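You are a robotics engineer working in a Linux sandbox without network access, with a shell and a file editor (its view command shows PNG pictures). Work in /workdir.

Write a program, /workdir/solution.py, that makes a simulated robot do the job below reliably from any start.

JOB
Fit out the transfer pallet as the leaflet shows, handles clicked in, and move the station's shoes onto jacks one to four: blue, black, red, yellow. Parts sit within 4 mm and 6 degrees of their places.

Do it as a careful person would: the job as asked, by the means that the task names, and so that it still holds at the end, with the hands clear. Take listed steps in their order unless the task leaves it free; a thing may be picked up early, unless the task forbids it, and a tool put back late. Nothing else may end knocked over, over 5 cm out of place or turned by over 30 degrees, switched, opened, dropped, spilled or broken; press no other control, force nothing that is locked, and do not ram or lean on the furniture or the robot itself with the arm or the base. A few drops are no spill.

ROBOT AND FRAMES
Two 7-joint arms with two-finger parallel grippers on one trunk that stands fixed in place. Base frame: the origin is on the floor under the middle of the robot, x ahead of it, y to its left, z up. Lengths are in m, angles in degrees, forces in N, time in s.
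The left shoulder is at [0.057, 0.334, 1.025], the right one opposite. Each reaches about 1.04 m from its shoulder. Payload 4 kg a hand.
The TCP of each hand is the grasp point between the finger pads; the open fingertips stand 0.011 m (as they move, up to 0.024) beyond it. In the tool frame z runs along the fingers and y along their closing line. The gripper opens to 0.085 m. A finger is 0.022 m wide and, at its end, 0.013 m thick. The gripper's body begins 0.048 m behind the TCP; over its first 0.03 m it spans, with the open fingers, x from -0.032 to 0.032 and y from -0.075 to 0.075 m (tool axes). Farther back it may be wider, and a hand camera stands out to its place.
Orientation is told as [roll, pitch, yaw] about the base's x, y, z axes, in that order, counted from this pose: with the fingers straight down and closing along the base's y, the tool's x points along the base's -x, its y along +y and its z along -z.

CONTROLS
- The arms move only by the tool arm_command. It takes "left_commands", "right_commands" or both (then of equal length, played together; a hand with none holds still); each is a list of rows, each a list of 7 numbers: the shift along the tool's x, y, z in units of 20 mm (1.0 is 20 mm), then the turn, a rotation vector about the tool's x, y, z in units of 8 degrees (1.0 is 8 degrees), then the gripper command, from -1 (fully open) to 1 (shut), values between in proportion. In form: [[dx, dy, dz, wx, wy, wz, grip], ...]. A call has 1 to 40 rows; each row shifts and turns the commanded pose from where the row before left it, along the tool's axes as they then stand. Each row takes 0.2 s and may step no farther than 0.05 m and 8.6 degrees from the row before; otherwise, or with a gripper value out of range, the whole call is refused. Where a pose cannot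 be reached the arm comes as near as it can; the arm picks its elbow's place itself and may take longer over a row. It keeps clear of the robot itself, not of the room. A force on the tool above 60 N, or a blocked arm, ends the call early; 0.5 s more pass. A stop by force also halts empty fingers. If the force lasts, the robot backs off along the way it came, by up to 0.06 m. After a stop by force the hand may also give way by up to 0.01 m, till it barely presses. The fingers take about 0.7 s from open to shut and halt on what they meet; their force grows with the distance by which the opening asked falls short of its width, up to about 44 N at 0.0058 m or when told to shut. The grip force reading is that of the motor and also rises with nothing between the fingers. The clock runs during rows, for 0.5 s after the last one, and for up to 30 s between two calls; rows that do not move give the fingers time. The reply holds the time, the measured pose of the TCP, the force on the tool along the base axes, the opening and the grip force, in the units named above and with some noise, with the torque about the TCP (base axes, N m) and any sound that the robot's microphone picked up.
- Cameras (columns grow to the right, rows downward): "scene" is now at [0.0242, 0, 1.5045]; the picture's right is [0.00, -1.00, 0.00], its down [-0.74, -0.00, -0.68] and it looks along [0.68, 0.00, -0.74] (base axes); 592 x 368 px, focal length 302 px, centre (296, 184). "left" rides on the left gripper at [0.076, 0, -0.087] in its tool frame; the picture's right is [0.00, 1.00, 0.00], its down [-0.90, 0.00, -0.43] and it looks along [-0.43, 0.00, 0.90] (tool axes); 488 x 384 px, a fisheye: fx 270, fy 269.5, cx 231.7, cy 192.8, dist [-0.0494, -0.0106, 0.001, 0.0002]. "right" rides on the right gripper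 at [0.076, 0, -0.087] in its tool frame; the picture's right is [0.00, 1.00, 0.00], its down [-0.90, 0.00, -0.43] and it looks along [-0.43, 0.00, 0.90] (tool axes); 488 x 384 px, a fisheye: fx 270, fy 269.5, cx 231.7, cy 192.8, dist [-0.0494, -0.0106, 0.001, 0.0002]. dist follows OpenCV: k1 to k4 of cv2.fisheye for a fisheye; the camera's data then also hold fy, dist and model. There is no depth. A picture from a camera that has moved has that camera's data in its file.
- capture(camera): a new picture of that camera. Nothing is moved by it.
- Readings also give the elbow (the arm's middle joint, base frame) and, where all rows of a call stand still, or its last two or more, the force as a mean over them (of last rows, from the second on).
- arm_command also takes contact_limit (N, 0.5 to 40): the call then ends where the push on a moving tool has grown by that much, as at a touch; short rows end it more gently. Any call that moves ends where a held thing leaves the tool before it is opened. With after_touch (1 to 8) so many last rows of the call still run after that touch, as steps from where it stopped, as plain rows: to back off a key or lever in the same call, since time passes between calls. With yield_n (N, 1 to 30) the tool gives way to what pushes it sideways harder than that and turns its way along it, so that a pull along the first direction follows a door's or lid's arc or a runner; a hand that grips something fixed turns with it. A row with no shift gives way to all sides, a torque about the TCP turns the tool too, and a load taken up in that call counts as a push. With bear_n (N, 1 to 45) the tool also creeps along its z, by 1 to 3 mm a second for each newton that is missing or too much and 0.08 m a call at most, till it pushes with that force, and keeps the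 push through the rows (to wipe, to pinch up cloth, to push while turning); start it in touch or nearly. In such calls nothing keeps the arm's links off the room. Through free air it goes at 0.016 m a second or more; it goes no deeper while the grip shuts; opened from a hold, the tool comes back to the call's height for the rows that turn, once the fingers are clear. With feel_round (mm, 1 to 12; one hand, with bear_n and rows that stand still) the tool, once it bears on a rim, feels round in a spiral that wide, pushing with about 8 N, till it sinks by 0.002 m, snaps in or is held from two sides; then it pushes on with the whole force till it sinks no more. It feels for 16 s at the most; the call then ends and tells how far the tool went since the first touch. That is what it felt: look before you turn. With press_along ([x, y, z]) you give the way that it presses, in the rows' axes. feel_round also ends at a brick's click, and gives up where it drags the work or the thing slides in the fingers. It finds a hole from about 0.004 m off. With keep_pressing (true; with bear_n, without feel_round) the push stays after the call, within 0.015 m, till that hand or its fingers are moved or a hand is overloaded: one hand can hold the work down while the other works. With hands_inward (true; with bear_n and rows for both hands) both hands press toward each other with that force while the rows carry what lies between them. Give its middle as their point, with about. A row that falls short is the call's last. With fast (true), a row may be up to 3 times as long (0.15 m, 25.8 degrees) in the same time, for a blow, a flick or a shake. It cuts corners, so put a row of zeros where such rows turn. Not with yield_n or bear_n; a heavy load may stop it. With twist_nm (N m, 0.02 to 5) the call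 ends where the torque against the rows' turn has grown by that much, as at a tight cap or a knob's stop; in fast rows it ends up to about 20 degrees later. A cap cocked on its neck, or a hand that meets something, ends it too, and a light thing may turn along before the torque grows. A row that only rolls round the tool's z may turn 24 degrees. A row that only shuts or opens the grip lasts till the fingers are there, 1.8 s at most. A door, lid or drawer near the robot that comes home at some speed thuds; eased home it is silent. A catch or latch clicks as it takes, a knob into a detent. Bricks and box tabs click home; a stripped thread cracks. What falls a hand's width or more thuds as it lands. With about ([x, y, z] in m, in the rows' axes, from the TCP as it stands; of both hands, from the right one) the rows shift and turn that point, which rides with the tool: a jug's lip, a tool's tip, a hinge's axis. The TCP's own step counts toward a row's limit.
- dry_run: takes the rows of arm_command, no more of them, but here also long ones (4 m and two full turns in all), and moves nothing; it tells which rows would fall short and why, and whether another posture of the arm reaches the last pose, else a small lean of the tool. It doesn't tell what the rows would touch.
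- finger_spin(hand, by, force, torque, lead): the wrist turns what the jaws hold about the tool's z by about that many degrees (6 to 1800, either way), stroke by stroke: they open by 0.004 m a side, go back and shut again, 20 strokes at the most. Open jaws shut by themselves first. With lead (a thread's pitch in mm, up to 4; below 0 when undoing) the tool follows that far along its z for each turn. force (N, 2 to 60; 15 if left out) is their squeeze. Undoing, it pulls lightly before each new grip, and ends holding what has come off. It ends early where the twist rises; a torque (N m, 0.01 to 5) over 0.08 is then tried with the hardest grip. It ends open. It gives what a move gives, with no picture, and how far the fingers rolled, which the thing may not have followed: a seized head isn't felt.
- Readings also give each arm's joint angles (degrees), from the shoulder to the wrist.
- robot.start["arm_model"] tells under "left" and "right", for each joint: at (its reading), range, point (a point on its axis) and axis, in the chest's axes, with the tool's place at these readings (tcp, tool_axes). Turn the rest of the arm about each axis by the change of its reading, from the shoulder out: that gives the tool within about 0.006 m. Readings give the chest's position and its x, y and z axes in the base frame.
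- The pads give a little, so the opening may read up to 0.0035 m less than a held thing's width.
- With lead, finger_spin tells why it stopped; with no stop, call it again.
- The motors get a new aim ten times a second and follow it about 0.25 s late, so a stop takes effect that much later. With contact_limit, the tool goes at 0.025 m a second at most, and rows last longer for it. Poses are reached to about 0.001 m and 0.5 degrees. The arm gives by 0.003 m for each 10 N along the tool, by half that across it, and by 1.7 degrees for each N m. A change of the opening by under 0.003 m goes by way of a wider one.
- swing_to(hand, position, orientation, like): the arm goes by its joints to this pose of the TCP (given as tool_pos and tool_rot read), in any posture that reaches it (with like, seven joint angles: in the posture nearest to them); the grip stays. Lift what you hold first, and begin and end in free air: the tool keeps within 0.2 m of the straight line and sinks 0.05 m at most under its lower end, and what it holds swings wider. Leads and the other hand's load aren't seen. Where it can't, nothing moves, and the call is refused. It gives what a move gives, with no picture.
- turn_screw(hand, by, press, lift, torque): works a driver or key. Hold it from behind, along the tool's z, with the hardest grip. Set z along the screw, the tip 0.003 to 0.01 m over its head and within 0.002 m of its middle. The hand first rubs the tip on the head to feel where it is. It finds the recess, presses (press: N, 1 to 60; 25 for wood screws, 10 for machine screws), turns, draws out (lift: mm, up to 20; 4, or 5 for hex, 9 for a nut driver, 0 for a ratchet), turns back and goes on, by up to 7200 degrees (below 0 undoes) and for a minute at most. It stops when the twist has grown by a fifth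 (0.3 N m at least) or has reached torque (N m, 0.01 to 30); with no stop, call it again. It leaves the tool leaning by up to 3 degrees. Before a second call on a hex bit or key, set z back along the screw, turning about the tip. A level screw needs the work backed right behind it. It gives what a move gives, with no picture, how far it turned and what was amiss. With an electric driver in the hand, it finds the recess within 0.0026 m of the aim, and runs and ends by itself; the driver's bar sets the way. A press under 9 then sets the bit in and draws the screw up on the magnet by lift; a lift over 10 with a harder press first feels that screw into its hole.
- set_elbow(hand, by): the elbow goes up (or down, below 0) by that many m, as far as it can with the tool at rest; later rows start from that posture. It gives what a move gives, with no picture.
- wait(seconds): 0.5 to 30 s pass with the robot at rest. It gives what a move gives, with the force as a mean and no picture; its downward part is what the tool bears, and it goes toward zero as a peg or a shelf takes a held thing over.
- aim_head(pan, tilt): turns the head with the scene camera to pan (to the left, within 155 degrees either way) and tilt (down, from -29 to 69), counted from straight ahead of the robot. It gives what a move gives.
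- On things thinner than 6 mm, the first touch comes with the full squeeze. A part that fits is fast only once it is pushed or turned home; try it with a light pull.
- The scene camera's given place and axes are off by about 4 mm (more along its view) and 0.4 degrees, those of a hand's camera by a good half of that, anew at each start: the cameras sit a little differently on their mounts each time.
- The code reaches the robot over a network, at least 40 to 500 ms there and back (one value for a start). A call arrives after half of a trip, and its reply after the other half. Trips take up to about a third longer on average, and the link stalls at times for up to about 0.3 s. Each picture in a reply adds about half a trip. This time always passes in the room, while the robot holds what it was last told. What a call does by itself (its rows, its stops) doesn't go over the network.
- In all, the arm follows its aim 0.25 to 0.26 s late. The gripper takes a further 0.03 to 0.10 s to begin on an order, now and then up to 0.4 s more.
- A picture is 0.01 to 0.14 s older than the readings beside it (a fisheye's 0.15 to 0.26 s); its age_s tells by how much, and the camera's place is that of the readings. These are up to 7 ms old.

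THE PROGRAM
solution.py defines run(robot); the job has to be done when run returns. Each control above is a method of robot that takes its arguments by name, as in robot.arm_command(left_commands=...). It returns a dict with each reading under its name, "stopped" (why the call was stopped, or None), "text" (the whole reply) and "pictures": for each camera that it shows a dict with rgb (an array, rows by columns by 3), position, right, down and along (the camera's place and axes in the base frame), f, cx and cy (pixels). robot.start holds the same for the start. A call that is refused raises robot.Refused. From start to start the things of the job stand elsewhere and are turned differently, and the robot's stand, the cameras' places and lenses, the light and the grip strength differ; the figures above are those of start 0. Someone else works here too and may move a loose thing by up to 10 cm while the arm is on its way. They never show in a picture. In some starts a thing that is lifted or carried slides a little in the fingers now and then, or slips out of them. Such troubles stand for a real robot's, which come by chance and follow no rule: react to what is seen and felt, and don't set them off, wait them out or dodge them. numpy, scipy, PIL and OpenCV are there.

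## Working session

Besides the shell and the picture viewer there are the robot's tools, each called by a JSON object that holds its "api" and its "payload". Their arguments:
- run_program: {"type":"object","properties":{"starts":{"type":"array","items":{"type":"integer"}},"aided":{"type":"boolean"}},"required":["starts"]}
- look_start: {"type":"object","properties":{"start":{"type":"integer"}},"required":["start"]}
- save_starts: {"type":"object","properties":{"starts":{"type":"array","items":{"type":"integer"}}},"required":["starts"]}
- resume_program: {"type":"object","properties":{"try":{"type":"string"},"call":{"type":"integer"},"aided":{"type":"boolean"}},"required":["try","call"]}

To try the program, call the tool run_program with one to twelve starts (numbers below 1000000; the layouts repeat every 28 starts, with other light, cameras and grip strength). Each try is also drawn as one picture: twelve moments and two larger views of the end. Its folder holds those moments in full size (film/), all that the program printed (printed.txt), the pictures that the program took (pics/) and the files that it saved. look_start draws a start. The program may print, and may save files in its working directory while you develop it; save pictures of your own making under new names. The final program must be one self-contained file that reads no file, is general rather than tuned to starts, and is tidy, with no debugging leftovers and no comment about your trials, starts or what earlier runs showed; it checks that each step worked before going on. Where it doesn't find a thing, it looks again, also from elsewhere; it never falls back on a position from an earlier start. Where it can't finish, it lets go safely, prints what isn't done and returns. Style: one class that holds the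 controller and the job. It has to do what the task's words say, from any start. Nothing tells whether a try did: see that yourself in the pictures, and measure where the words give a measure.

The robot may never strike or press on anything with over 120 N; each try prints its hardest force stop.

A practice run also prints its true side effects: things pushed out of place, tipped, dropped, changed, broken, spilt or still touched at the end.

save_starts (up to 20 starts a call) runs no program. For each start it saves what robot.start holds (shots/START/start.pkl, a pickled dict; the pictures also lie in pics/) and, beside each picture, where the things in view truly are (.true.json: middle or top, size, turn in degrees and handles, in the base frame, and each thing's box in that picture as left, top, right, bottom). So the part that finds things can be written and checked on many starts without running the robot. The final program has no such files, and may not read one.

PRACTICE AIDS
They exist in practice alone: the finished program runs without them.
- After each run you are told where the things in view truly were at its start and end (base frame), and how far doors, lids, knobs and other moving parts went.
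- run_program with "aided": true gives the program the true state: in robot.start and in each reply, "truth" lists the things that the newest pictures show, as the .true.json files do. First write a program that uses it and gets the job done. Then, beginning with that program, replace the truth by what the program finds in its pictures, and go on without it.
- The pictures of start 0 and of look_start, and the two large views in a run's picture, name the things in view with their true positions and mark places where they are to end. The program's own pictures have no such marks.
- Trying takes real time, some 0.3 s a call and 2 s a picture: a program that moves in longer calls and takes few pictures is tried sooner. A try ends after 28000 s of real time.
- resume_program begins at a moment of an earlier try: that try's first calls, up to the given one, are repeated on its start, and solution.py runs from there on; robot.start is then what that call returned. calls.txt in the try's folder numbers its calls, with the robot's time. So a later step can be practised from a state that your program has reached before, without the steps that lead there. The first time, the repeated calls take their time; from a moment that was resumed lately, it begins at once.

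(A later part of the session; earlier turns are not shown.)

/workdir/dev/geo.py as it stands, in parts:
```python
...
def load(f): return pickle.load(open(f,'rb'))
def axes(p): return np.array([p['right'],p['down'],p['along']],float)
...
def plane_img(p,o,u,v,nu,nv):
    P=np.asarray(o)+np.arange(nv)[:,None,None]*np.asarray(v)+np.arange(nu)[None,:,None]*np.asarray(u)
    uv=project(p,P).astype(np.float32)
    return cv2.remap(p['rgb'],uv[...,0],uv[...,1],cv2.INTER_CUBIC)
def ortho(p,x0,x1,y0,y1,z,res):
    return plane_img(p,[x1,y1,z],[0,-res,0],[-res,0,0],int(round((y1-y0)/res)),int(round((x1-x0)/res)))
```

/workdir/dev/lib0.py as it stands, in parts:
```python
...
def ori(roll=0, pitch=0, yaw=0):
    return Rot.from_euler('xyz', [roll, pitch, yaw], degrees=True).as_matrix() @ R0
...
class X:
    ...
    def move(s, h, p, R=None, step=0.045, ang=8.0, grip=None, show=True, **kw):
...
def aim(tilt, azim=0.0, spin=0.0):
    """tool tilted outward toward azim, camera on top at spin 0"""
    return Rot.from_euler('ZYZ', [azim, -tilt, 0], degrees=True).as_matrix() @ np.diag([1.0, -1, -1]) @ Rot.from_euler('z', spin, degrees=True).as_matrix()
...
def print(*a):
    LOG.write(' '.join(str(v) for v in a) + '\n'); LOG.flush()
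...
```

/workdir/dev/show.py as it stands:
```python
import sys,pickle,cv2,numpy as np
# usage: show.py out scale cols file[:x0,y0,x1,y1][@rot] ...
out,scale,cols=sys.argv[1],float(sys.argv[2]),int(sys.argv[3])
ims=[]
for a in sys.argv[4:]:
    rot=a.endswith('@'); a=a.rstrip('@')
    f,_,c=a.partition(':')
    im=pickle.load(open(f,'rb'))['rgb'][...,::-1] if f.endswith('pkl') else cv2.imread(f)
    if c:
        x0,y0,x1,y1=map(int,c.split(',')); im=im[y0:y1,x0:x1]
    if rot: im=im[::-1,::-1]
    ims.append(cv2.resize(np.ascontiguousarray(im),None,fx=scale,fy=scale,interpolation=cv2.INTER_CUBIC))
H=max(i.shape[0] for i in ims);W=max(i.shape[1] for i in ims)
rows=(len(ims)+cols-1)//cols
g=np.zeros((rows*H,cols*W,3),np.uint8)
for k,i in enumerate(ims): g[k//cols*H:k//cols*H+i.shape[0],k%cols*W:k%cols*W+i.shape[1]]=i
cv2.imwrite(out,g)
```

```bash
cd /workdir; R=$(ls -d runs/*|tail -1); echo $R; cut -c1-200 $R/log.txt
```

```text
runs/007_start0
L 6.2 aim 550 400 1050 at 552.5 400.6 1051.7 F -1 -1 0 w85.6
R 12.2 aim 550 -350 1050 at 550.3 -350.1 1048.5 F 0 1 -1 w85.1
R 18.6  at 593.2 -205.5 797.8 F 0 -1 0 w13.9
R 27.0 aim 760 2 810 at 760.8 1.3 809.8 F -0 0 -0 w13.9
R 28.0 aim 760 2 807 at 759.6 1.5 805.2 F 1 -0 -1 w13.9
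R 29.0 aim 760 2 805 at 759.4 1.5 804.5 F -1 0 1 w13.9
R 30.1 aim 760 2 807 at 760.3 1.8 805.4 F 0 0 -1 w13.9
R 31.1 aim 760 2 810 at 760.4 0.7 809.9 F 0 -1 -1 w13.9
R 32.1 aim 760 2 813 at 759.5 1.8 812.5 F -0 1 -0 w13.9
R 33.3 aim 760 2 807 at 760.2 2.4 806.7 F -1 -0 -1 w13.9
R 34.3 aim 760 2 804 at 759.5 2.1 805.9 F -1 0 1 w13.9
R 35.3 aim 760 2 802 at 759.6 2.1 805.7 F -2 -1 4 w13.9
R 36.6 aim 760 2 806 at 759.3 2.0 806.0 F 0 0 0 w13.9
R 37.6 aim 760 2 808 at 760.1 1.8 808.0 F -0 0 -1 w13.9
R 38.6 aim 760 2 810 at 758.5 1.8 810.0 F -0 0 -1 w13.9
R 39.6 aim 760 2 812 at 760.0 3.1 814.1 F -0 1 -1 w13.9
R 41.0 aim 760 2 806 at 760.2 1.5 805.9 F 1 0 -1 w13.9
R 42.2 aim 760 2 802 at 759.8 2.2 804.8 F -1 -0 3 w13.9
R 43.3 aim 760 2 800 at 760.4 1.4 804.1 F -3 -1 8 w13.9 heard: snap
R 44.3 aim 760 2 798 at 760.4 1.4 804.1 F -0 -1 4 w13.9
R 45.3 aim 760 2 796 at 760.4 1.4 804.1 F -2 -2 8 w13.9
R 46.5 aim 760 2 792 at 760.4 1.4 804.0 F -6 -4 13 w13.9
R 48.6 aim 760 2 804 at 760.5 1.4 804.0 F 0 -0 2 w13.9
R 49.8 aim 760 2 808 at 760.5 1.4 804.0 F -1 0 -8 w13.9
R 50.8 aim 760 2 810 at 760.9 2.2 815.5 F -4 -1 1 w13.9 heard: pop
R 51.8 aim 760 2 812 at 760.4 2.1 813.7 F -2 0 0 w13.9
R 52.6 aim 760 2 814 at 760.3 2.2 813.6 F 0 -0 -1 w13.9
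R 53.8 aim 760 2 818 at 761.1 1.7 818.1 F 0 0 0 w13.9
R 55.1 aim 760 2 822 at 760.0 1.3 822.4 F 1 0 -1 w13.9
R 56.9 aim 760 2 810 at 758.9 1.4 811.0 F 0 0 -2 w13.9
R 58.5 aim 760 2 804 at 758.9 0.9 804.8 F 2 -1 0 w13.9
R 59.7 aim 760 2 800 at 759.1 2.1 805.2 F -2 -1 3 w13.9 heard: snap
R 61.6 aim 760 2 804 at 759.1 2.1 805.2 F -1 0 -2 w13.9
R 63.8  at 760.2 1.2 804.4 F 0 0 1 w35.7
R 70.6 aim 593 140 793 at 593.2 137.7 793.0 F -1 0 -0 w55.6
R 72.0  at 591.6 139.2 792.7 F 0 -0 1 w35.7
L 82.6 aim 560 81 1012 at 560.9 80.1 1014.1 F 1 0 -0 w85.6
R 105.6 aim 818 -63 820 at 817.7 -62.2 819.4 F 0 0 -1 w35.7
R 108.2 aim 818 -63 812 at 816.9 -61.9 814.0 F 1 0 -1 w35.7
R 109.7 aim 818 -63 806 at 816.0 -63.3 805.9 F -0 0 -1 w35.7
R 110.7 aim 818 -63 803 at 816.9 -63.3 803.2 F 0 -1 -1 w35.7
R 111.7 aim 818 -63 800 at 816.9 -63.4 799.6 F -1 0 -1 w35.7
R 112.7 aim 818 -63 797 at 816.7 -63.4 799.6 F 0 0 4 w35.7
R 113.7 aim 818 -63 794 at 816.7 -63.4 799.6 F -1 -0 7 w35.7
R 114.7 aim 818 -63 792 at 816.7 -63.4 799.6 F -2 -1 8 w35.7
R 115.7 aim 818 -63 790 at 817.0 -63.3 799.5 F -5 -1 11 w35.7
R 119.0  at 816.5 -63.5 799.5 F 0 -0 0 w55.7
L 135.8 aim 720 -120 920 at 722.8 -119.0 922.3 F -0 -0 -0 w85.6
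L 140.2 aim 720 -120 900 at 721.3 -119.1 902.1 F 0 0 -1 w85.6
L 145.7 aim 720 -120 900 at 721.8 -119.5 902.5 F -0 1 0 w85.6
L 149.4 aim 700 -150 860 at 701.8 -150.7 862.3 F -0 1 0 w85.6
L 195.3 aim 812 193 855 at 813.3 193.0 855.8 F -0 0 -0 w68.4
L 196.7  at 813.6 192.9 855.3 F -0 -0 1 w44.4
L 199.8 aim 812 193 875 at 814.9 192.3 875.7 F 0 -1 -2 w44.4
L 201.4 aim 800 193 970 at 800.9 192.4 971.8 F 0 0 -3 w44.4
[-1.5, 0.8, -2.4] [-0.02, -0.1, 0.0]
R 211.4 aim 550 -91 1043 at 547.7 -94.1 1042.4 F 0 0 -1 w55.7
L 214.7 aim 603 80 1127 at 604.9 79.6 1129.0 F 0 -0 -4 w44.4
L 217.2 aim 600 62 1127 at 601.0 62.3 1128.6 F 1 1 -3 w44.4
L 219.8 aim 587 43 1127 at 588.8 43.1 1128.7 F 0 1 -3 w44.4
L 222.5 aim 568 30 1127 at 568.8 30.9 1128.2 F -0 -0 -3 w44.4
L 225.1 aim 550 27 1127 at 551.2 27.9 1127.1 F -0 -0 -3 w44.4
L 227.9 aim 550 48 1150 at 551.6 47.5 1151.3 F 0 -0 -2 w44.4
L 230.6 aim 550 77 1159 at 550.3 77.3 1161.4 F 1 -0 -2 w44.4
L 233.7 aim 508 77 1142 at 509.3 76.1 1143.5 F -1 0 -2 w44.4
L 236.8 aim 491 77 1100 at 491.2 77.4 1100.3 F -1 0 -2 w44.4
L 239.3 aim 491 77 1099 at 492.4 77.1 1099.5 F 0 -0 -3 w44.4
L 241.7 aim 491 78 1098 at 493.5 78.0 1097.6 F 0 -1 -2 w44.4
L 246.2 aim 550 77 1159 at 550.5 77.2 1159.9 F 0 0 -3 w44.2
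L 249.3 aim 592 77 1142 at 592.3 77.4 1142.4 F -0 -0 -2 w44.2
L 252.4 aim 609 77 1100 at 611.4 77.4 1100.0 F -0 -0 -2 w44.2
L 255.0 aim 609 77 1099 at 610.4 78.1 1099.0 F -0 0 -3 w44.2
L 257.5 aim 609 78 1098 at 610.7 79.0 1099.2 F 1 0 -2 w44.2
L 260.1 aim 603 99 1119 at 604.2 100.2 1119.5 F 0 -0 -2 w44.2
L 262.6 aim 603 94 1123 at 605.2 95.5 1123.7 F 0 -0 -2 w44.2
L 265.0 aim 603 87 1126 at 604.2 86.8 1126.2 F 1 -1 -2 w44.2
L 267.6 aim 603 73 1126 at 604.4 74.4 1127.9 F 0 0 -3 w44.2
L 269.9 aim 603 66 1123 at 605.2 66.0 1125.5 F 0 1 -3 w44.2
L 279.5 aim 800 193 970 at 802.4 192.3 970.5 F -0 -2 -3 w44.2
L 283.2 aim 812 193 885 at 813.1 192.8 886.2 F -0 -1 -2 w44.2
L 285.0 aim 812 193 875 at 813.4 194.1 876.1 F -0 -0 -3 w44.2
L 286.3 aim 812 193 870 at 813.3 192.5 874.6 F -0 -0 3 w44.2
L 287.5 aim 812 193 865 at 813.2 192.4 874.6 F -1 0 7 w44.2
L 288.7 aim 812 193 860 at 813.2 192.3 874.6 F -3 1 12 w44.2
L 290.8  at 813.0 192.2 874.6 F 0 -0 0 w68.6
L 292.2 aim 780 193 930 at 780.5 193.3 931.7 F 0 0 -0 w68.6
```

```bash
cd /workdir; cat > dev/t4.py <<'EOF'
import sys; sys.path.insert(0,'dev')
from geo import *
R='runs/007_start0/'
ims=[]
def grid(o,res,step=0.01):
    o=o.copy(); n=int(round(step/res))
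    for i in range(0,o.shape[1],n): o[:8 if (i//n)%5 else 16,i]=(0,255,255); o[::8,i]=(0,255,255)
    for i in range(0,o.shape[0],n): o[i,:8 if (i//n)%5 else 16]=(0,255,255); o[i,::8]=(0,255,255)
    return o
for n,z in [('jack0',1.08),('jack1',1.08),('jack2',1.08),('jack3',1.08)]:
    p=load(R+n+'.pkl'); res=0.00025
    w=0.05 if n=='jack0' else 0.03
    ims.append(grid(plane_img(p,[0.56-w,-0.02,z+0.04],[res,0,0],[0,0,-res],int(2*w/res),440),res))
p=load(R+'jackp0.pkl'); ims.append(grid(ortho(p,0.763,0.873,-0.103,-0.023,0.798,res),res))
a=np.hstack(ims)
b=np.hstack([load(R+n+'.pkl')['rgb'][0:384,50:410] for n in ['jack_pre','shoe_held','shoe_held2','shoe_held3']])
cv2.imwrite('view/a.png',np.vstack([a[:,:1440],b[:,:1440]])[...,::-1])
EOF
python3 dev/t4.py; R=runs/007_start0; python3 dev/show.py view/b.png 0.8 5 $R/hull_bg.pkl $R/hull0[024679].pkl $R/hull1[13689].pkl $R/hull20.pkl $R/sole01.pkl $R/sole10.pkl
```

```text
(no output)
```

View /workdir/view/a.png

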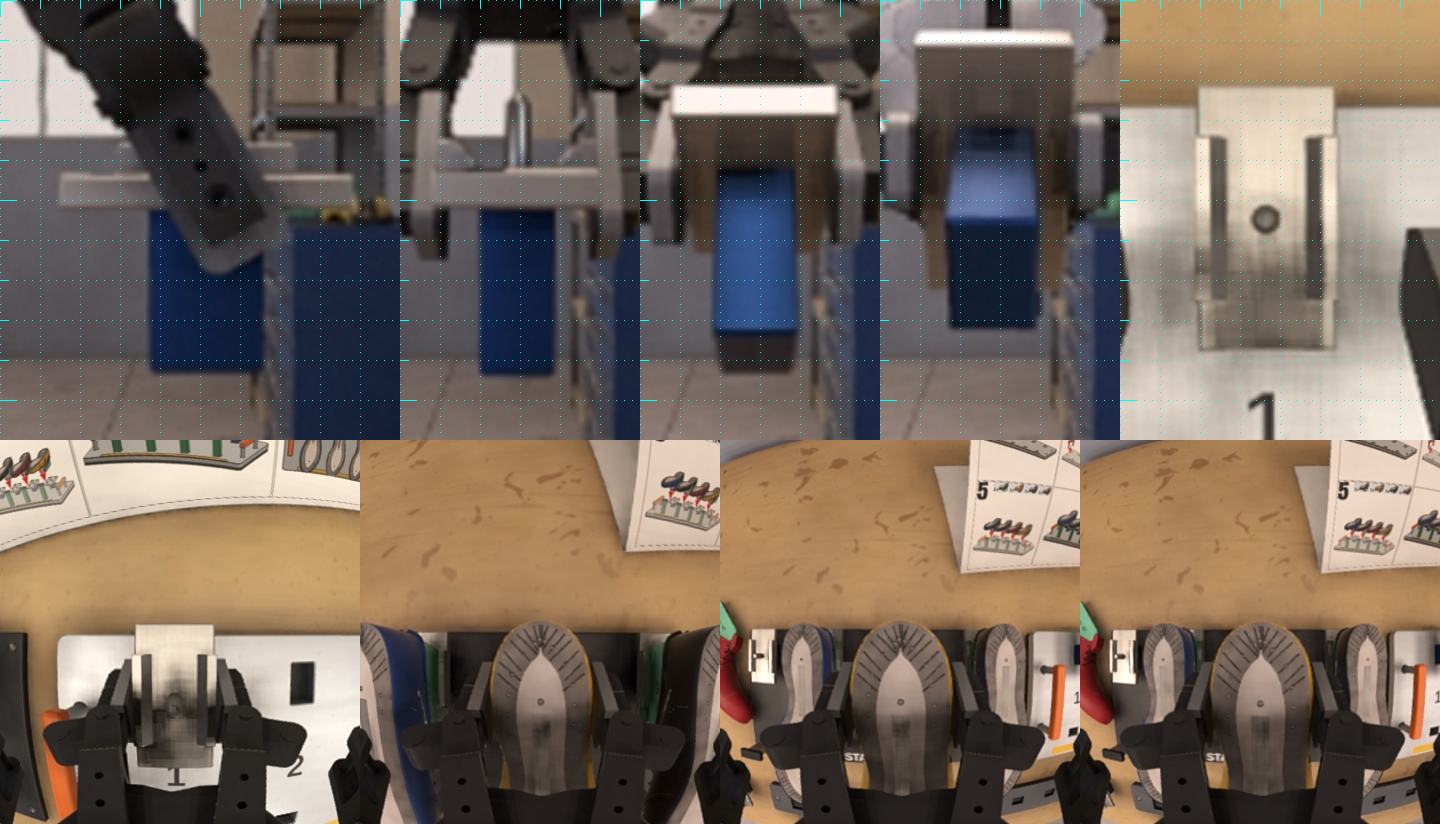

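View /workdir/view/b.png

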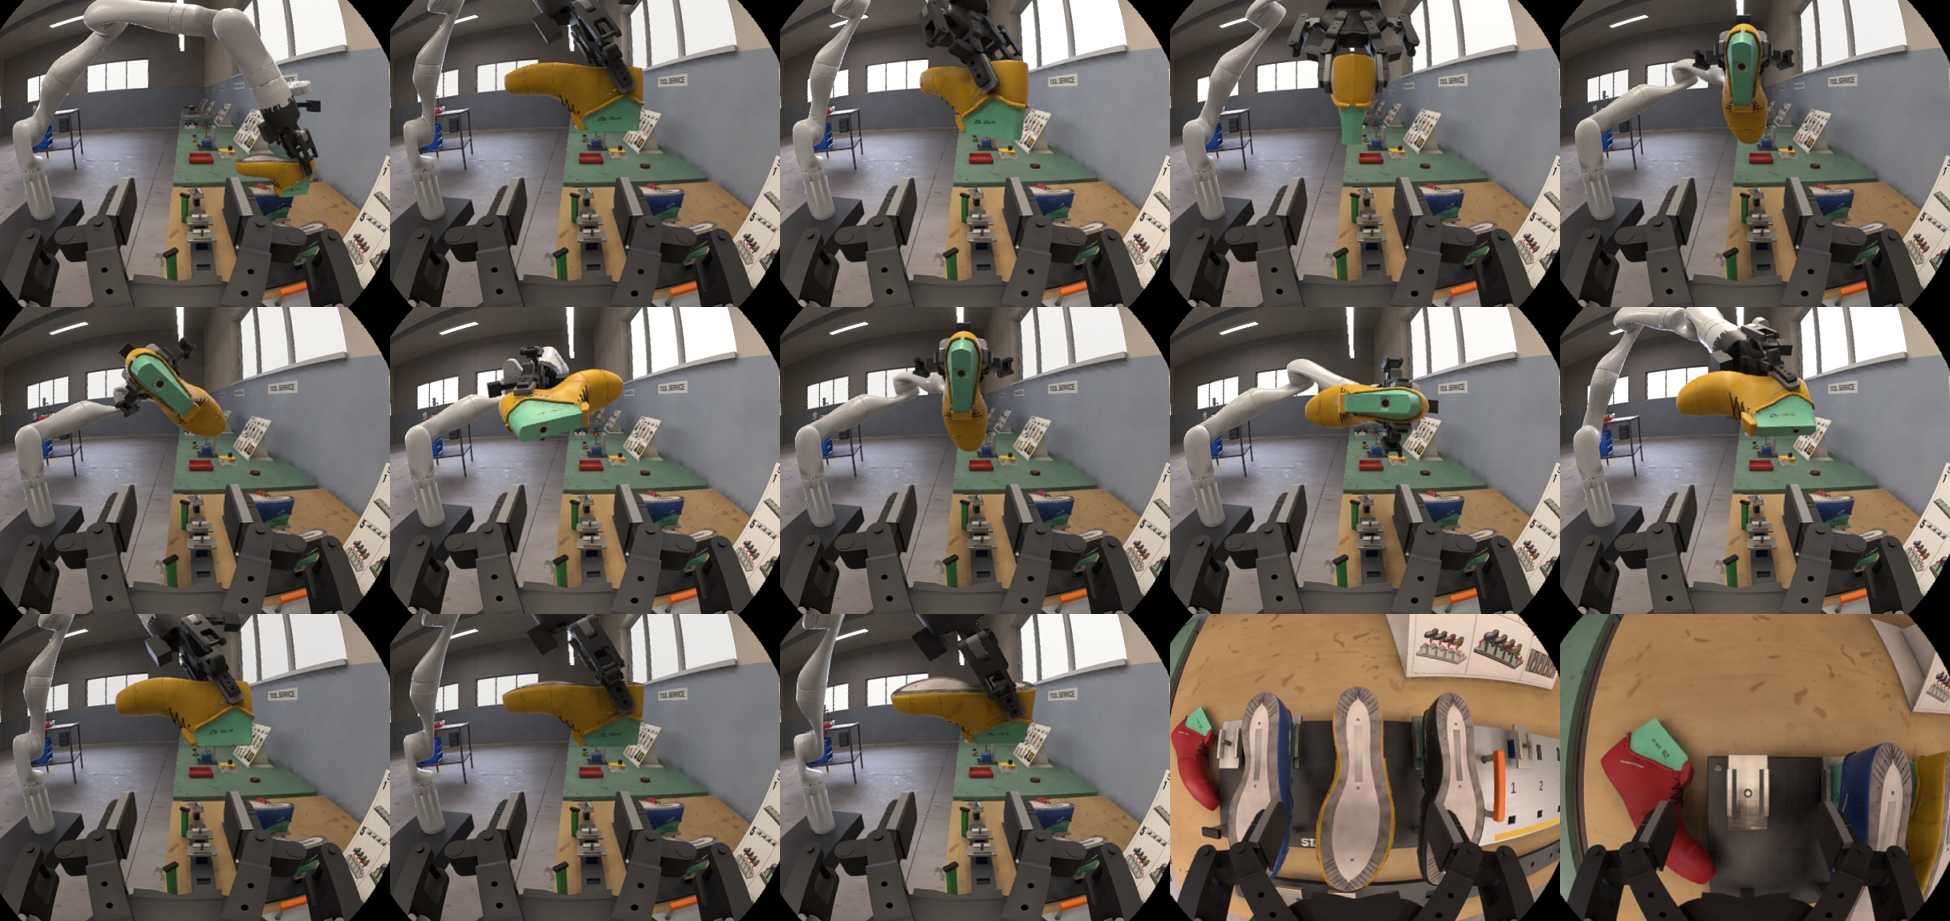

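```bash
cd /workdir; cat > dev/hull.py <<'EOF'
import sys,glob; sys.path.insert(0,'dev')
from geo import *
import os; os.chdir('/tmp'); from lib0 import aim,ori; os.chdir('/workdir')
from builtins import print
np.set_printoptions(precision=4,suppress=True,linewidth=170)
R='runs/007_start0/'
a=np.arctan2(0.4305,0.9026)
M=np.array([[0,1,0],[-np.cos(a),0,-np.sin(a)],[-np.sin(a),0,np.cos(a)]])
def fix(p,h,v):
    q=dict(p); A=axes(p); Rc=A.T@M; pc=p['position']-Rc@[0.076,0,-0.087]
    pos=(pc+p['cmd'][0]+np.array(p['readings'][h+'_tool_pos']))/3+Rc@[0.076,0,-0.087]
    q['position']=pos+v[:3]@A
    q['right'],q['down'],q['along']=Rot.from_rotvec(v[3:6]).as_matrix()@A
    return q
VR=np.r_[0.00292,0.00056,-0.00088,np.radians([0.04,-0.34,-0.22])]
views=[]
O=np.array([0.818,0.193,0.7845])
for k in range(21):
    p=fix(load(R+'hull%02d.pkl'%k),'right',VR); pl,Rl=load(R+'hullcmd%02d.pkl'%k)
    pl=(pl+np.array(p['readings']['left_tool_pos']))/2; Rl=ori(*p['readings']['left_tool_rot'])
    Rs=Rl@aim(30).T; ps=pl+Rs@(O-[0.8128,0.193,0.8553])
    q=dict(p); q['position']=Rs.T@(p['position']-ps)
    q['right'],q['down'],q['along']=axes(p)@Rs
    views.append(q)
pickle.dump(views,open('dev/hullviews.pkl','wb'))
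def grid(o,res,step=0.01):
    o=o.copy(); n=int(round(step/res))
    for i in range(0,o.shape[1],n): o[:8 if (i//n)%5 else 16,i]=(0,255,255); o[::8,i]=(0,255,255)
    for i in range(0,o.shape[0],n): o[i,:8 if (i//n)%5 else 16]=(0,255,255); o[i,::8]=(0,255,255)
    return o
if __name__=='__main__':
    res=0.00025
    for k,v in enumerate(views): print(k,v['position'])
    A=grid(plane_img(views[0],[-0.16,0,0.10],[res,0,0],[0,0,-res],840,440),res)
    B=grid(plane_img(views[18],[-0.16,0,0.10],[res,0,0],[0,0,-res],840,440),res)
    C=grid(plane_img(views[6],[-0.16,0.04,0.0],[res,0,0],[0,-res,0],840,320),res)
    s=load(R+'sole01.pkl')
    D=grid(plane_img(s,O+[-0.16,0.04,0.085],[res,0,0],[0,-res,0],840,320),res)
    cv2.imwrite('view/a.png',np.vstack([np.hstack([A,B]),np.hstack([C,D])])[...,::-1])
EOF
python3 dev/hull.py
```

```text
0 [-0.0571 -0.2723  0.0437]
1 [ 0.037  -0.2558  0.0446]
2 [ 0.1357 -0.1917  0.0455]
3 [ 0.1982 -0.0923  0.0439]
4 [0.2143 0.0007 0.0446]
5 [ 0.1782 -0.0004 -0.0913]
6 [ 0.0798  0.0013 -0.1915]
7 [ 0.0791  0.002  -0.1915]
8 [ 0.0781  0.0019 -0.1929]
9 [ 0.0698  0.0927 -0.1785]
10 [ 0.0445  0.1765 -0.1374]
11 [ 0.0792  0.0009 -0.1916]
12 [ 0.0798 -0.     -0.1913]
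13 [ 0.0794 -0.0011 -0.192 ]
14 [ 0.0713 -0.094  -0.1772]
15 [ 0.0482 -0.1767 -0.1356]
16 [-0.0558 -0.1953 -0.1476]
17 [-0.058  -0.2373 -0.092 ]
18 [-0.0566 -0.2638 -0.0248]
19 [-0.0579 -0.2634  0.1141]
20 [-0.0566 -0.2353  0.1808]
```

View /workdir/view/a.png

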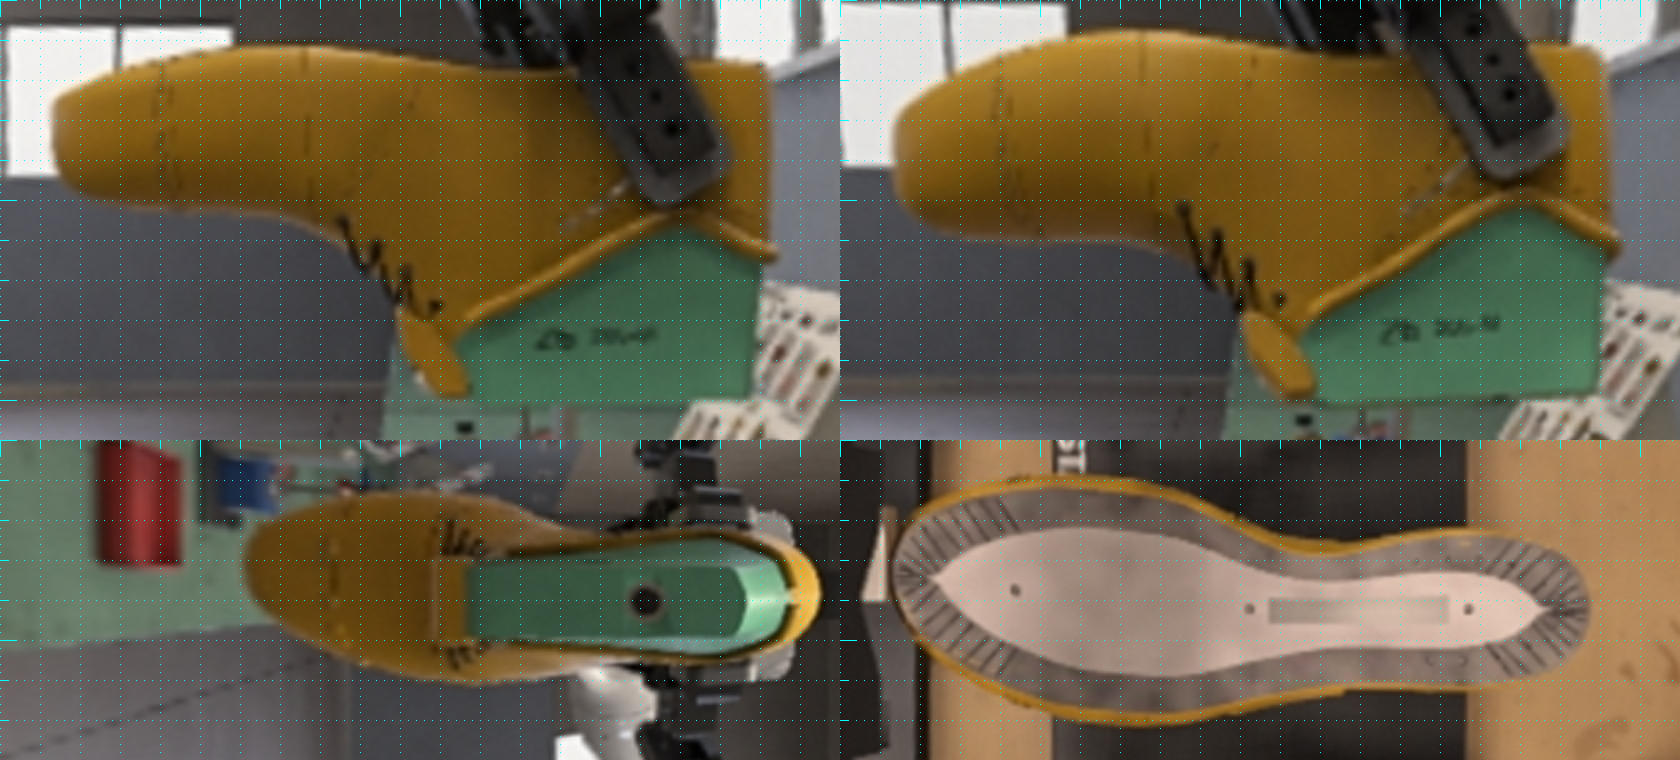

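```bash
mkdir -p /workdir/src; cd /workdir; cat > src/10_geometry.py <<'EOF'
"""Fits out the shoe transfer pallet: handles, jack posts, toe rests, then the four shoes.

Every thing has a small mesh. It is found by colour in the hand cameras' pictures and placed exactly by
fitting the mesh's edges. A part goes to its place in one hand, or from hand to hand where one arm
cannot do both ends of the move. Poses are 4 x 4 matrices in metres; meshes are drawn in millimetres.
"""
from functools import lru_cache
from itertools import product
from types import SimpleNamespace

import cv2
import numpy as np
from scipy.spatial import ConvexHull
from scipy.spatial.transform import Rotation

MM = 0.001
UP = np.array([0.0, 0.0, 1.0])


# ---------------------------------------------------------------- poses

def pose(position=(0, 0, 0), rotation=None):
    matrix = np.eye(4)
    matrix[:3, 3] = position
    if rotation is not None:
        matrix[:3, :3] = rotation
    return matrix


def turn(axes, *degrees):
    return Rotation.from_euler(axes, degrees if len(axes) > 1 else degrees[0], degrees=True).as_matrix()


def spin(vector):
    return Rotation.from_rotvec(vector).as_matrix()


def spin_of(rotation):
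    return Rotation.from_matrix(rotation).as_rotvec()


def inverse(frame):
    return pose(-frame[:3, :3].T @ frame[:3, 3], frame[:3, :3].T)


def carry(frame, points):
    return np.asarray(points) @ frame[:3, :3].T + frame[:3, 3]


def shifted(frame, by):
    return pose(frame[:3, 3] + by, frame[:3, :3])


def backed(tool, distance):
    return shifted(tool, -distance * tool[:3, 2])


def unit(vectors):
    return vectors / (np.linalg.norm(vectors, axis=-1, keepdims=True) + 1e-12)


def apart(a, b):
    """Distance (m) and angle (degrees) between two poses."""
    return np.linalg.norm(a[:3, 3] - b[:3, 3]), np.degrees(np.linalg.norm(spin_of(a[:3, :3].T @ b[:3, :3])))


def pointing(tilt, azimuth=0.0, twist=0.0):
    """Tool axes tilted from straight down toward the azimuth; with no twist the camera is on top."""
    return turn('ZY', azimuth, -tilt) @ np.diag([1.0, -1.0, -1.0]) @ turn('z', twist)


# ---------------------------------------------------------------- meshes

def loft(rings, paint):
    """Closed solid through rings of points; paint is one colour or one for each patch between the rings."""
    rings = np.asarray(rings, float)
    count, around = rings.shape[:2]
    paint = np.broadcast_to(paint, (count - 1, around))
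    faces = []
    for i, k in product(range(count - 1), range(around)):
        a, b, c, d = rings[i, k], rings[i, (k + 1) % around], rings[i + 1, (k + 1) % around], rings[i + 1, k]
        faces += [((a, b, c), paint[i, k]), ((a, c, d), paint[i, k])]
    for k in range(around):
        faces.append(((rings[0].mean(0), rings[0, (k + 1) % around], rings[0, k]), paint[0, k]))
        faces.append(((rings[-1].mean(0), rings[-1, k], rings[-1, (k + 1) % around]), paint[-1, k]))
    outward = sum(np.linalg.det(corners) for corners, _ in faces) > 0
    return [(corners if outward else corners[::-1], colour) for corners, colour in faces]


def rectangle(length, width, x=0.0, y=0.0):
    return np.array([(-1, -1), (1, -1), (1, 1), (-1, 1)]) * (length / 2, width / 2) + (x, y)


def circle(diameter, x=0.0, y=0.0):
    angles = np.arange(12) * np.pi / 6
    return np.c_[np.cos(angles), np.sin(angles)] * diameter * 0.508 + (x, y)


def level(outline, z):
    return np.c_[outline, np.full(len(outline), z)]


def prism(outline, bottom, top, paint):
    return loft([level(outline, bottom), level(outline, top)], paint)


def mark(outline, z, paint):
    """A flat patch that faces up."""
    ring = level(outline, z)
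    return [((ring.mean(0), ring[k - 1], ring[k]), paint) for k in range(len(ring))]


def mesh(*solids, grain=4.0):
    """Triangles, points along their edges and points spread over the surface, all in metres."""
    faces = [face for solid in solids for face in solid]
    corners = np.array([face[0] for face in faces])
    normals = np.cross(corners[:, 1] - corners[:, 0], corners[:, 2] - corners[:, 0])
    areas = np.linalg.norm(normals, axis=1) / 2
    real = areas > 1e-3
    corners, normals, areas = corners[real], unit(normals[real]), areas[real]
    paints = np.array([face[1] for face in faces])[real]
    shared = {}
    for face, k in product(range(len(corners)), range(3)):
        ends = sorted(tuple(end) for end in corners[face, [k - 1, k]].round(3))
        shared.setdefault(tuple(ends), []).append(face)
    points, tangents, sides, sharp = [], [], [], []
    for (a, b), pair in shared.items():
        first, second = pair[0], pair[-1]
        facing = normals[first] @ normals[second]
        marked = first == second or paints[first] != paints[second] or facing < 0.6
        if marked or facing < 0.99999:
            step = np.subtract(b, a)
            count = max(1, round(np.linalg.norm(step) / (0.6 * grain)))
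            points += [a + step * (i + 0.5) / count for i in range(count)]
            tangents += [unit(step)] * count
            sides += [(first, second)] * count
            sharp += [marked] * count
    chance = np.random.default_rng(0)
    owner = np.searchsorted(np.cumsum(areas), np.arange(0.5, areas.sum() / grain ** 2) * grain ** 2)
    skin = np.einsum('nk,nkd->nd', chance.dirichlet((1, 1, 1), len(owner)), corners[owner])
    vertices = np.unique(corners.reshape(-1, 3).round(3), axis=0)
    return SimpleNamespace(
        corners=corners * MM, normals=normals, paints=paints, vertices=vertices * MM,
        middle=(vertices.min(0) + vertices.max(0)) / 2 * MM, radius=np.linalg.norm(np.ptp(vertices, axis=0)) / 2 * MM,
        edge=np.array(points) * MM, tangents=np.array(tangents), sides=np.array(sides), sharp=np.array(sharp),
        skin=skin * MM, owner=owner)


def hidden(eye, points, corners, slack=0.0012):
    """Which points lie behind a triangle as seen from the eye."""
    a, b, c = (corners - eye).transpose(1, 0, 2)
    volume = np.einsum('ij,ij->i', a, np.cross(b, c))
    a, b, c, volume = (value[volume < 0] for value in (a, b, c, volume))
    rays = points - eye
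    rays = rays - slack * unit(rays)
    u, v, w = (rays @ (np.cross(p, q) / volume[:, None]).T for p, q in ((b, c), (c, a), (a, b)))
    return ((u > 0) & (v > 0) & (w > 0) & (u + v + w > 1)).any(axis=1)


# ---------------------------------------------------------------- cameras

def project(view, points):
    """Pixels of base-frame points; the view's frame has x to the right, y down and z along the sight."""
    local = (np.asarray(points) - view.frame[:3, 3]) @ view.frame[:3, :3]
    radial = np.hypot(local[..., 0], local[..., 1]) + 1e-12
    angle = np.minimum(np.arctan2(radial, local[..., 2]), 1.4)
    if view.lens is None:
        bent = np.tan(angle)
    else:
        bent = angle * np.polyval([*view.lens[::-1], 1.0], angle * angle)
    return local[..., :2] * (bent / radial)[..., None] * view.focal + view.centre


def in_picture(view, pixels, border=3):
    rows, columns = view.image.shape[:2]
    inside = ((pixels >= border) & (pixels <= (columns - 1 - border, rows - 1 - border))).all(axis=-1)
    if view.lens is not None:
        inside &= np.linalg.norm((pixels - view.centre) / view.focal, axis=-1) < 0.9
    return inside


def sample(image, pixels):
    """Interpolated values of an image at an array of pixels with two leading axes."""
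    return cv2.remap(image, pixels.astype(np.float32), None, cv2.INTER_LINEAR, borderMode=cv2.BORDER_REPLICATE)
EOF
cat > dev/shoe0.py <<'EOF'
# initial loft read off the rectified views: x, centre y, then (half width, z) for insole edge, feather, widest, flank, collar, top edge; sole z; top z
import numpy as np
#        x     yc  zs    wi   wf    zf    wm    zm   wk    zk   wc   zc   wt  zt
S=np.array([
 [-146.5, 7.0, 74.5, 0,   2,   74,   3,   68,  3,   63,  2.5, 60,  1.5, 58.5],
 [-144,   7.0, 77,   0,   9,   75.5, 10,  69,  9.5, 62,  7,   57,  4,  55],
 [-138,   6.5, 79.5, 0,   15,  77.5, 17,  70,  16,  61,  11,  54,  6,  52],
 [-130,   6.0, 82.5, 7,   20,  80,   22,  71,  20,  61,  14,  53,  7,  50],
 [-118,   5.0, 85.5, 13,  25,  82.5, 27,  73,  24,  61,  17,  52,  8,  48.5],
 [-104,   3.5, 87.5, 17,  28,  84.5, 30.5,74,  27,  61,  19,  52,  9,  47.5],
 [-90,    2.0, 88,   18.5,29.5,85,   31.5,74,  28,  60,  19,  50,  9,  45.5],
 [-76,    1.0, 87.5, 17,  28,  84.5, 30,  73,  26,  57,  18,  46,  9,  39],
 [-62,    0.0, 86,   13,  24,  83.5, 26.5,71,  23,  52,  16,  34,  9,  23],
 [-52,    -.5, 84.5, 10,  20,  82.5, 23,  70,  20.5,48,  14,  22,  11,  4],
 [-44,    -.5, 83.5, 8.5, 18.5,82,   21.5,69,  19.5,47,  13,  19,  10,  0.5],
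 [-30,    0,   83,   8.5, 18,  81.5, 20.5,69,  19,  48,  13.5,25,  9.7, 0],
 [-15,    0,   83.5, 9,   19,  82,   21,  69,  20,  52,  14.5,34,  9.7, 0],
 [0,      0,   84,   9.5, 19.5,82.5, 22,  69,  21,  55,  16.5,42,  9.7, 0],
 [10,     0,   84,   8.5, 19,  82.5, 21.5,69,  20.5,55,  16.5,44,  9.5, 0],
 [18,     0,   84,   5.5, 17,  82.5, 19,  69,  18,  54,  15,  41,  9,  0],
 [25,     0,   84,   0,   13,  82.5, 15,  69,  14,  52,  11.5,37,  5,  0],
 [30,     0,   83.5, 0,   8,   82.5, 9.5, 69,  9,   51,  7,   35,  2,  22],
 [33,     0,   82,   0,   2,   81,   2.5, 69,  2.5, 50,  2,   36,  1,  34]])
EOF
cat > src/30_vision.py <<'EOF'

# ---------------------------------------------------------------- seeing

def ramp(value, low, high):
    return np.clip((value - low) / (high - low), 0, 1)


def colour_maps(image):
    """For each paint, how much each pixel looks like it (0 to 1)."""
    hue, saturation, value = cv2.split(cv2.cvtColor(cv2.GaussianBlur(image, (0, 0), 0.7) / 255, cv2.COLOR_RGB2HSV))

    def near(centre, full, none):
        return ramp(np.abs((hue - centre + 180) % 360 - 180), none, full)

    lit = ramp(value, 0.06, 0.14)
    pale = ramp(saturation, 0.42, 0.30)
    return {
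        'red': near(355, 12, 20) * ramp(saturation, 0.40, 0.58) * lit,
        'orange': near(19, 8, 13) * ramp(saturation, 0.60, 0.72) * ramp(value, 0.25, 0.4),
        'yellow': near(42, 8, 14) * ramp(saturation, 0.62, 0.74) * lit,
        'green': near(125, 30, 45) * ramp(saturation, 0.30, 0.45) * lit,
        'mint': near(140, 30, 45) * ramp(saturation, 0.12, 0.25) * lit,
        'blue': near(222, 20, 35) * ramp(saturation, 0.32, 0.50) * ramp(value, 0.03, 0.08),
        'black': ramp(value, 0.36, 0.22),
        'steel': pale * ramp(value, 0.22, 0.38),
        'grey': pale * ramp(value, 0.15, 0.30),
        'white': pale * ramp(value, 0.30, 0.50)}


def edge_matches(view, shape, frame, screen, reach):
    """Pairs the visible edges of a mesh with edges in the picture that lie within reach pixels across them."""
    eye = carry(inverse(frame), view.frame[:3, 3])
    facing = (np.einsum('ij,ij->i', shape.normals, eye - shape.corners[:, 0]) > 0)[shape.sides]
    index = np.flatnonzero((facing[:, 0] != facing[:, 1]) | (shape.sharp & facing[:, 0]))
    points = carry(frame, shape.edge[index])
    keep = in_picture(view, project(view, points), reach + 3)
    keep[keep] = ~hidden(view.frame[:3, 3], points[keep], np.concatenate([carry(frame, shape.corners), screen]))
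    index, points, facing = index[keep], points[keep], facing[index[keep]]
    if not len(index):
        return None
    near = np.where(facing[:, 0], shape.sides[index, 0], shape.sides[index, 1])
    far = shape.sides[index].sum(axis=1) - near
    pixels = project(view, points)
    along = project(view, points + MM * shape.tangents[index] @ frame[:3, :3].T) - pixels
    normals = unit(along[:, ::-1] * (1, -1))
    inward = project(view, points + 0.05 * (carry(frame, shape.corners[near].mean(axis=1)) - points)) - pixels
    normals *= -np.sign(np.einsum('ij,ij->i', normals, inward) + 1e-12)[:, None]
    offsets = np.arange(-reach - 2, reach + 2.1, 0.5)
    line = pixels[:, None] + offsets[:, None] * normals[:, None]
    profile = sum(sample(view.image, line + side * unit(along)[:, None]) for side in (-1, 0, 1)) / 3
    strength = np.linalg.norm(profile[:, 2:] - profile[:, :-2], axis=2)[:, 3:-3]
    inner, outer = np.zeros((2, *line.shape[:2]))
    for paint in set(shape.paints[near]) | set(shape.paints[far]):
        likeness = sample(view.colours[paint], line)
        inner[shape.paints[near] == paint] = likeness[shape.paints[near] == paint]
        outer[shape.paints[far] == paint] = likeness[shape.paints[far] == paint]
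    beyond = np.where((facing.all(axis=1) & (near != far))[:, None], outer[:, 8:], 1 - inner[:, 8:])
    likely = (0.1 + 0.9 * inner[:, :-8]) * (0.4 + 0.6 * beyond)
    offsets = offsets[4:-4]
    merit = np.sqrt(strength) * likely * np.exp(-0.5 * (offsets / (0.9 * reach)) ** 2)
    merit[:, 1:-1] *= (strength[:, 1:-1] >= strength[:, :-2]) & (strength[:, 1:-1] >= strength[:, 2:])
    best, row = 1 + merit[:, 1:-1].argmax(axis=1), np.arange(len(index))
    before, peak, after = (strength[row, best + k] for k in (-1, 0, 1))
    miss = offsets[best] + np.clip(0.25 * (after - before) / (2 * peak - before - after + 1e-6), -0.25, 0.25)
    weight = ramp(peak, 3, 14) * likely[row, best] * (merit[row, best] > 0)
    slope = np.stack([((project(view, points + 0.1 * MM * axis) - pixels) * normals).sum(axis=1) for axis in np.eye(3)], 1)
    return SimpleNamespace(index=index, points=points, slope=slope / (0.1 * MM), miss=miss, weight=weight,
                           length=np.minimum(np.linalg.norm(along, axis=1) * view.range(points) / view.focal[0] / MM, 1))
EOF
cat > dev/common.py <<'EOF'
import sys,glob,pickle,os,json,time
def srcs(*names):
    g=sys._getframe(1).f_globals
    for f in sorted(glob.glob('/workdir/src/*.py')):
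        if not names or any(n in f for n in names): exec(compile(open(f).read(),f,'exec'),g)
def load(f): return pickle.load(open(f,'rb'))
EOF
cat > dev/fitshoe.py <<'EOF'
import sys; sys.path.insert(0,'dev')
from common import *
srcs('10_','30_')
np.set_printoptions(precision=1,suppress=True,linewidth=200)
from shoe0 import S
import hull as H, geo
from builtins import print
def mkview(p):
    im=p['rgb'].astype(np.float32)
    v=SimpleNamespace(frame=pose(p['position'],geo.axes(p).T),focal=np.array([p['f'],p['fy']]),centre=np.array([p['cx'],p['cy']]),lens=p['dist'],image=im,colours=colour_maps(im))
    v.range=lambda P:np.linalg.norm(P-v.frame[:3,3],axis=1); return v
def rings_of(S):
    out=[]
    for x,yc,zs,wi,wf,zf,wm,zm,wk,zk,wc,zc,wt,zt in S:
        side=[(wi,zs-0.15*(zs-zf)*min(1,wi/8)),(wf,zf),(wm,zm),(wk,zk),(wc,zc),(wt,zt)]
        pts=[(-w,z) for w,z in side[::-1]]+side
        out.append([(x,yc*(1 if x<-80 else min(1,z/50))+w,z) for w,z in pts])
    return np.array(out)
def paints_of(S,col):
    P=[]
    for x in S[:-1,0]:
        m='mint' if x>-47 else col
        P.append([m,col,col,col,'grey','white','grey',col,col,col,m,m])
    return P
def shoe(S,col): return mesh(loft(rings_of(S),paints_of(S,col)),[(c[::-1],p) for c,p in mark(circle(7.5),-0.1,'black')])
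def draw(v,shape,frame,screen=np.zeros((0,3,3)),k=3,reach=3):
    m=edge_matches(v,shape,frame,screen,reach)
    px=project(v,carry(frame,shape.vertices)); lo=np.maximum(px.min(0)-10,0).astype(int); hi=(px.max(0)+10).astype(int)
    im=cv2.resize(np.clip(v.image,0,255).astype(np.uint8)[lo[1]:hi[1],lo[0]:hi[0]],None,fx=k,fy=k,interpolation=cv2.INTER_CUBIC)
    for p,w in zip(project(v,m.points),m.weight):
        cv2.circle(im,tuple(((p-lo+0.5)*k-0.5).round().astype(int)),1,(0,255,255) if w>0.3 else (255,0,255),-1)
    return im
def sheet(ims,W=1800):
    rows=[[]]
    for i in ims:
        if sum(a.shape[1] for a in rows[-1])+i.shape[1]>W: rows.append([])
        rows[-1].append(i)
    out=[]
    for r in rows:
        h=max(a.shape[0] for a in r); a=np.hstack([np.pad(a,((0,h-a.shape[0]),(0,0),(0,0))) for a in r]); out.append(np.pad(a,((0,0),(0,W-a.shape[1]),(0,0))))
    return np.vstack(out)
V=[mkview(p) for p in H.views]
SV=[]
for k in range(9):
    p=H.fix(load(H.R+'sole%02d.pkl'%k),'left',np.zeros(6)); p['position']=p['position']-H.O; SV.append(mkview(p))
if __name__=='__main__':
    sh=shoe(S,'yellow')
    cv2.imwrite('view/a.png',sheet([draw(v,sh,np.eye(4),k=2) for v in [V[i] for i in (0,2,4,6,10,15,16,20)]+[SV[i] for i in (1,4,5,6,8)]],1500)[...,::-1])
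EOF
python3 dev/fitshoe.py
```

```text
(no output)
```

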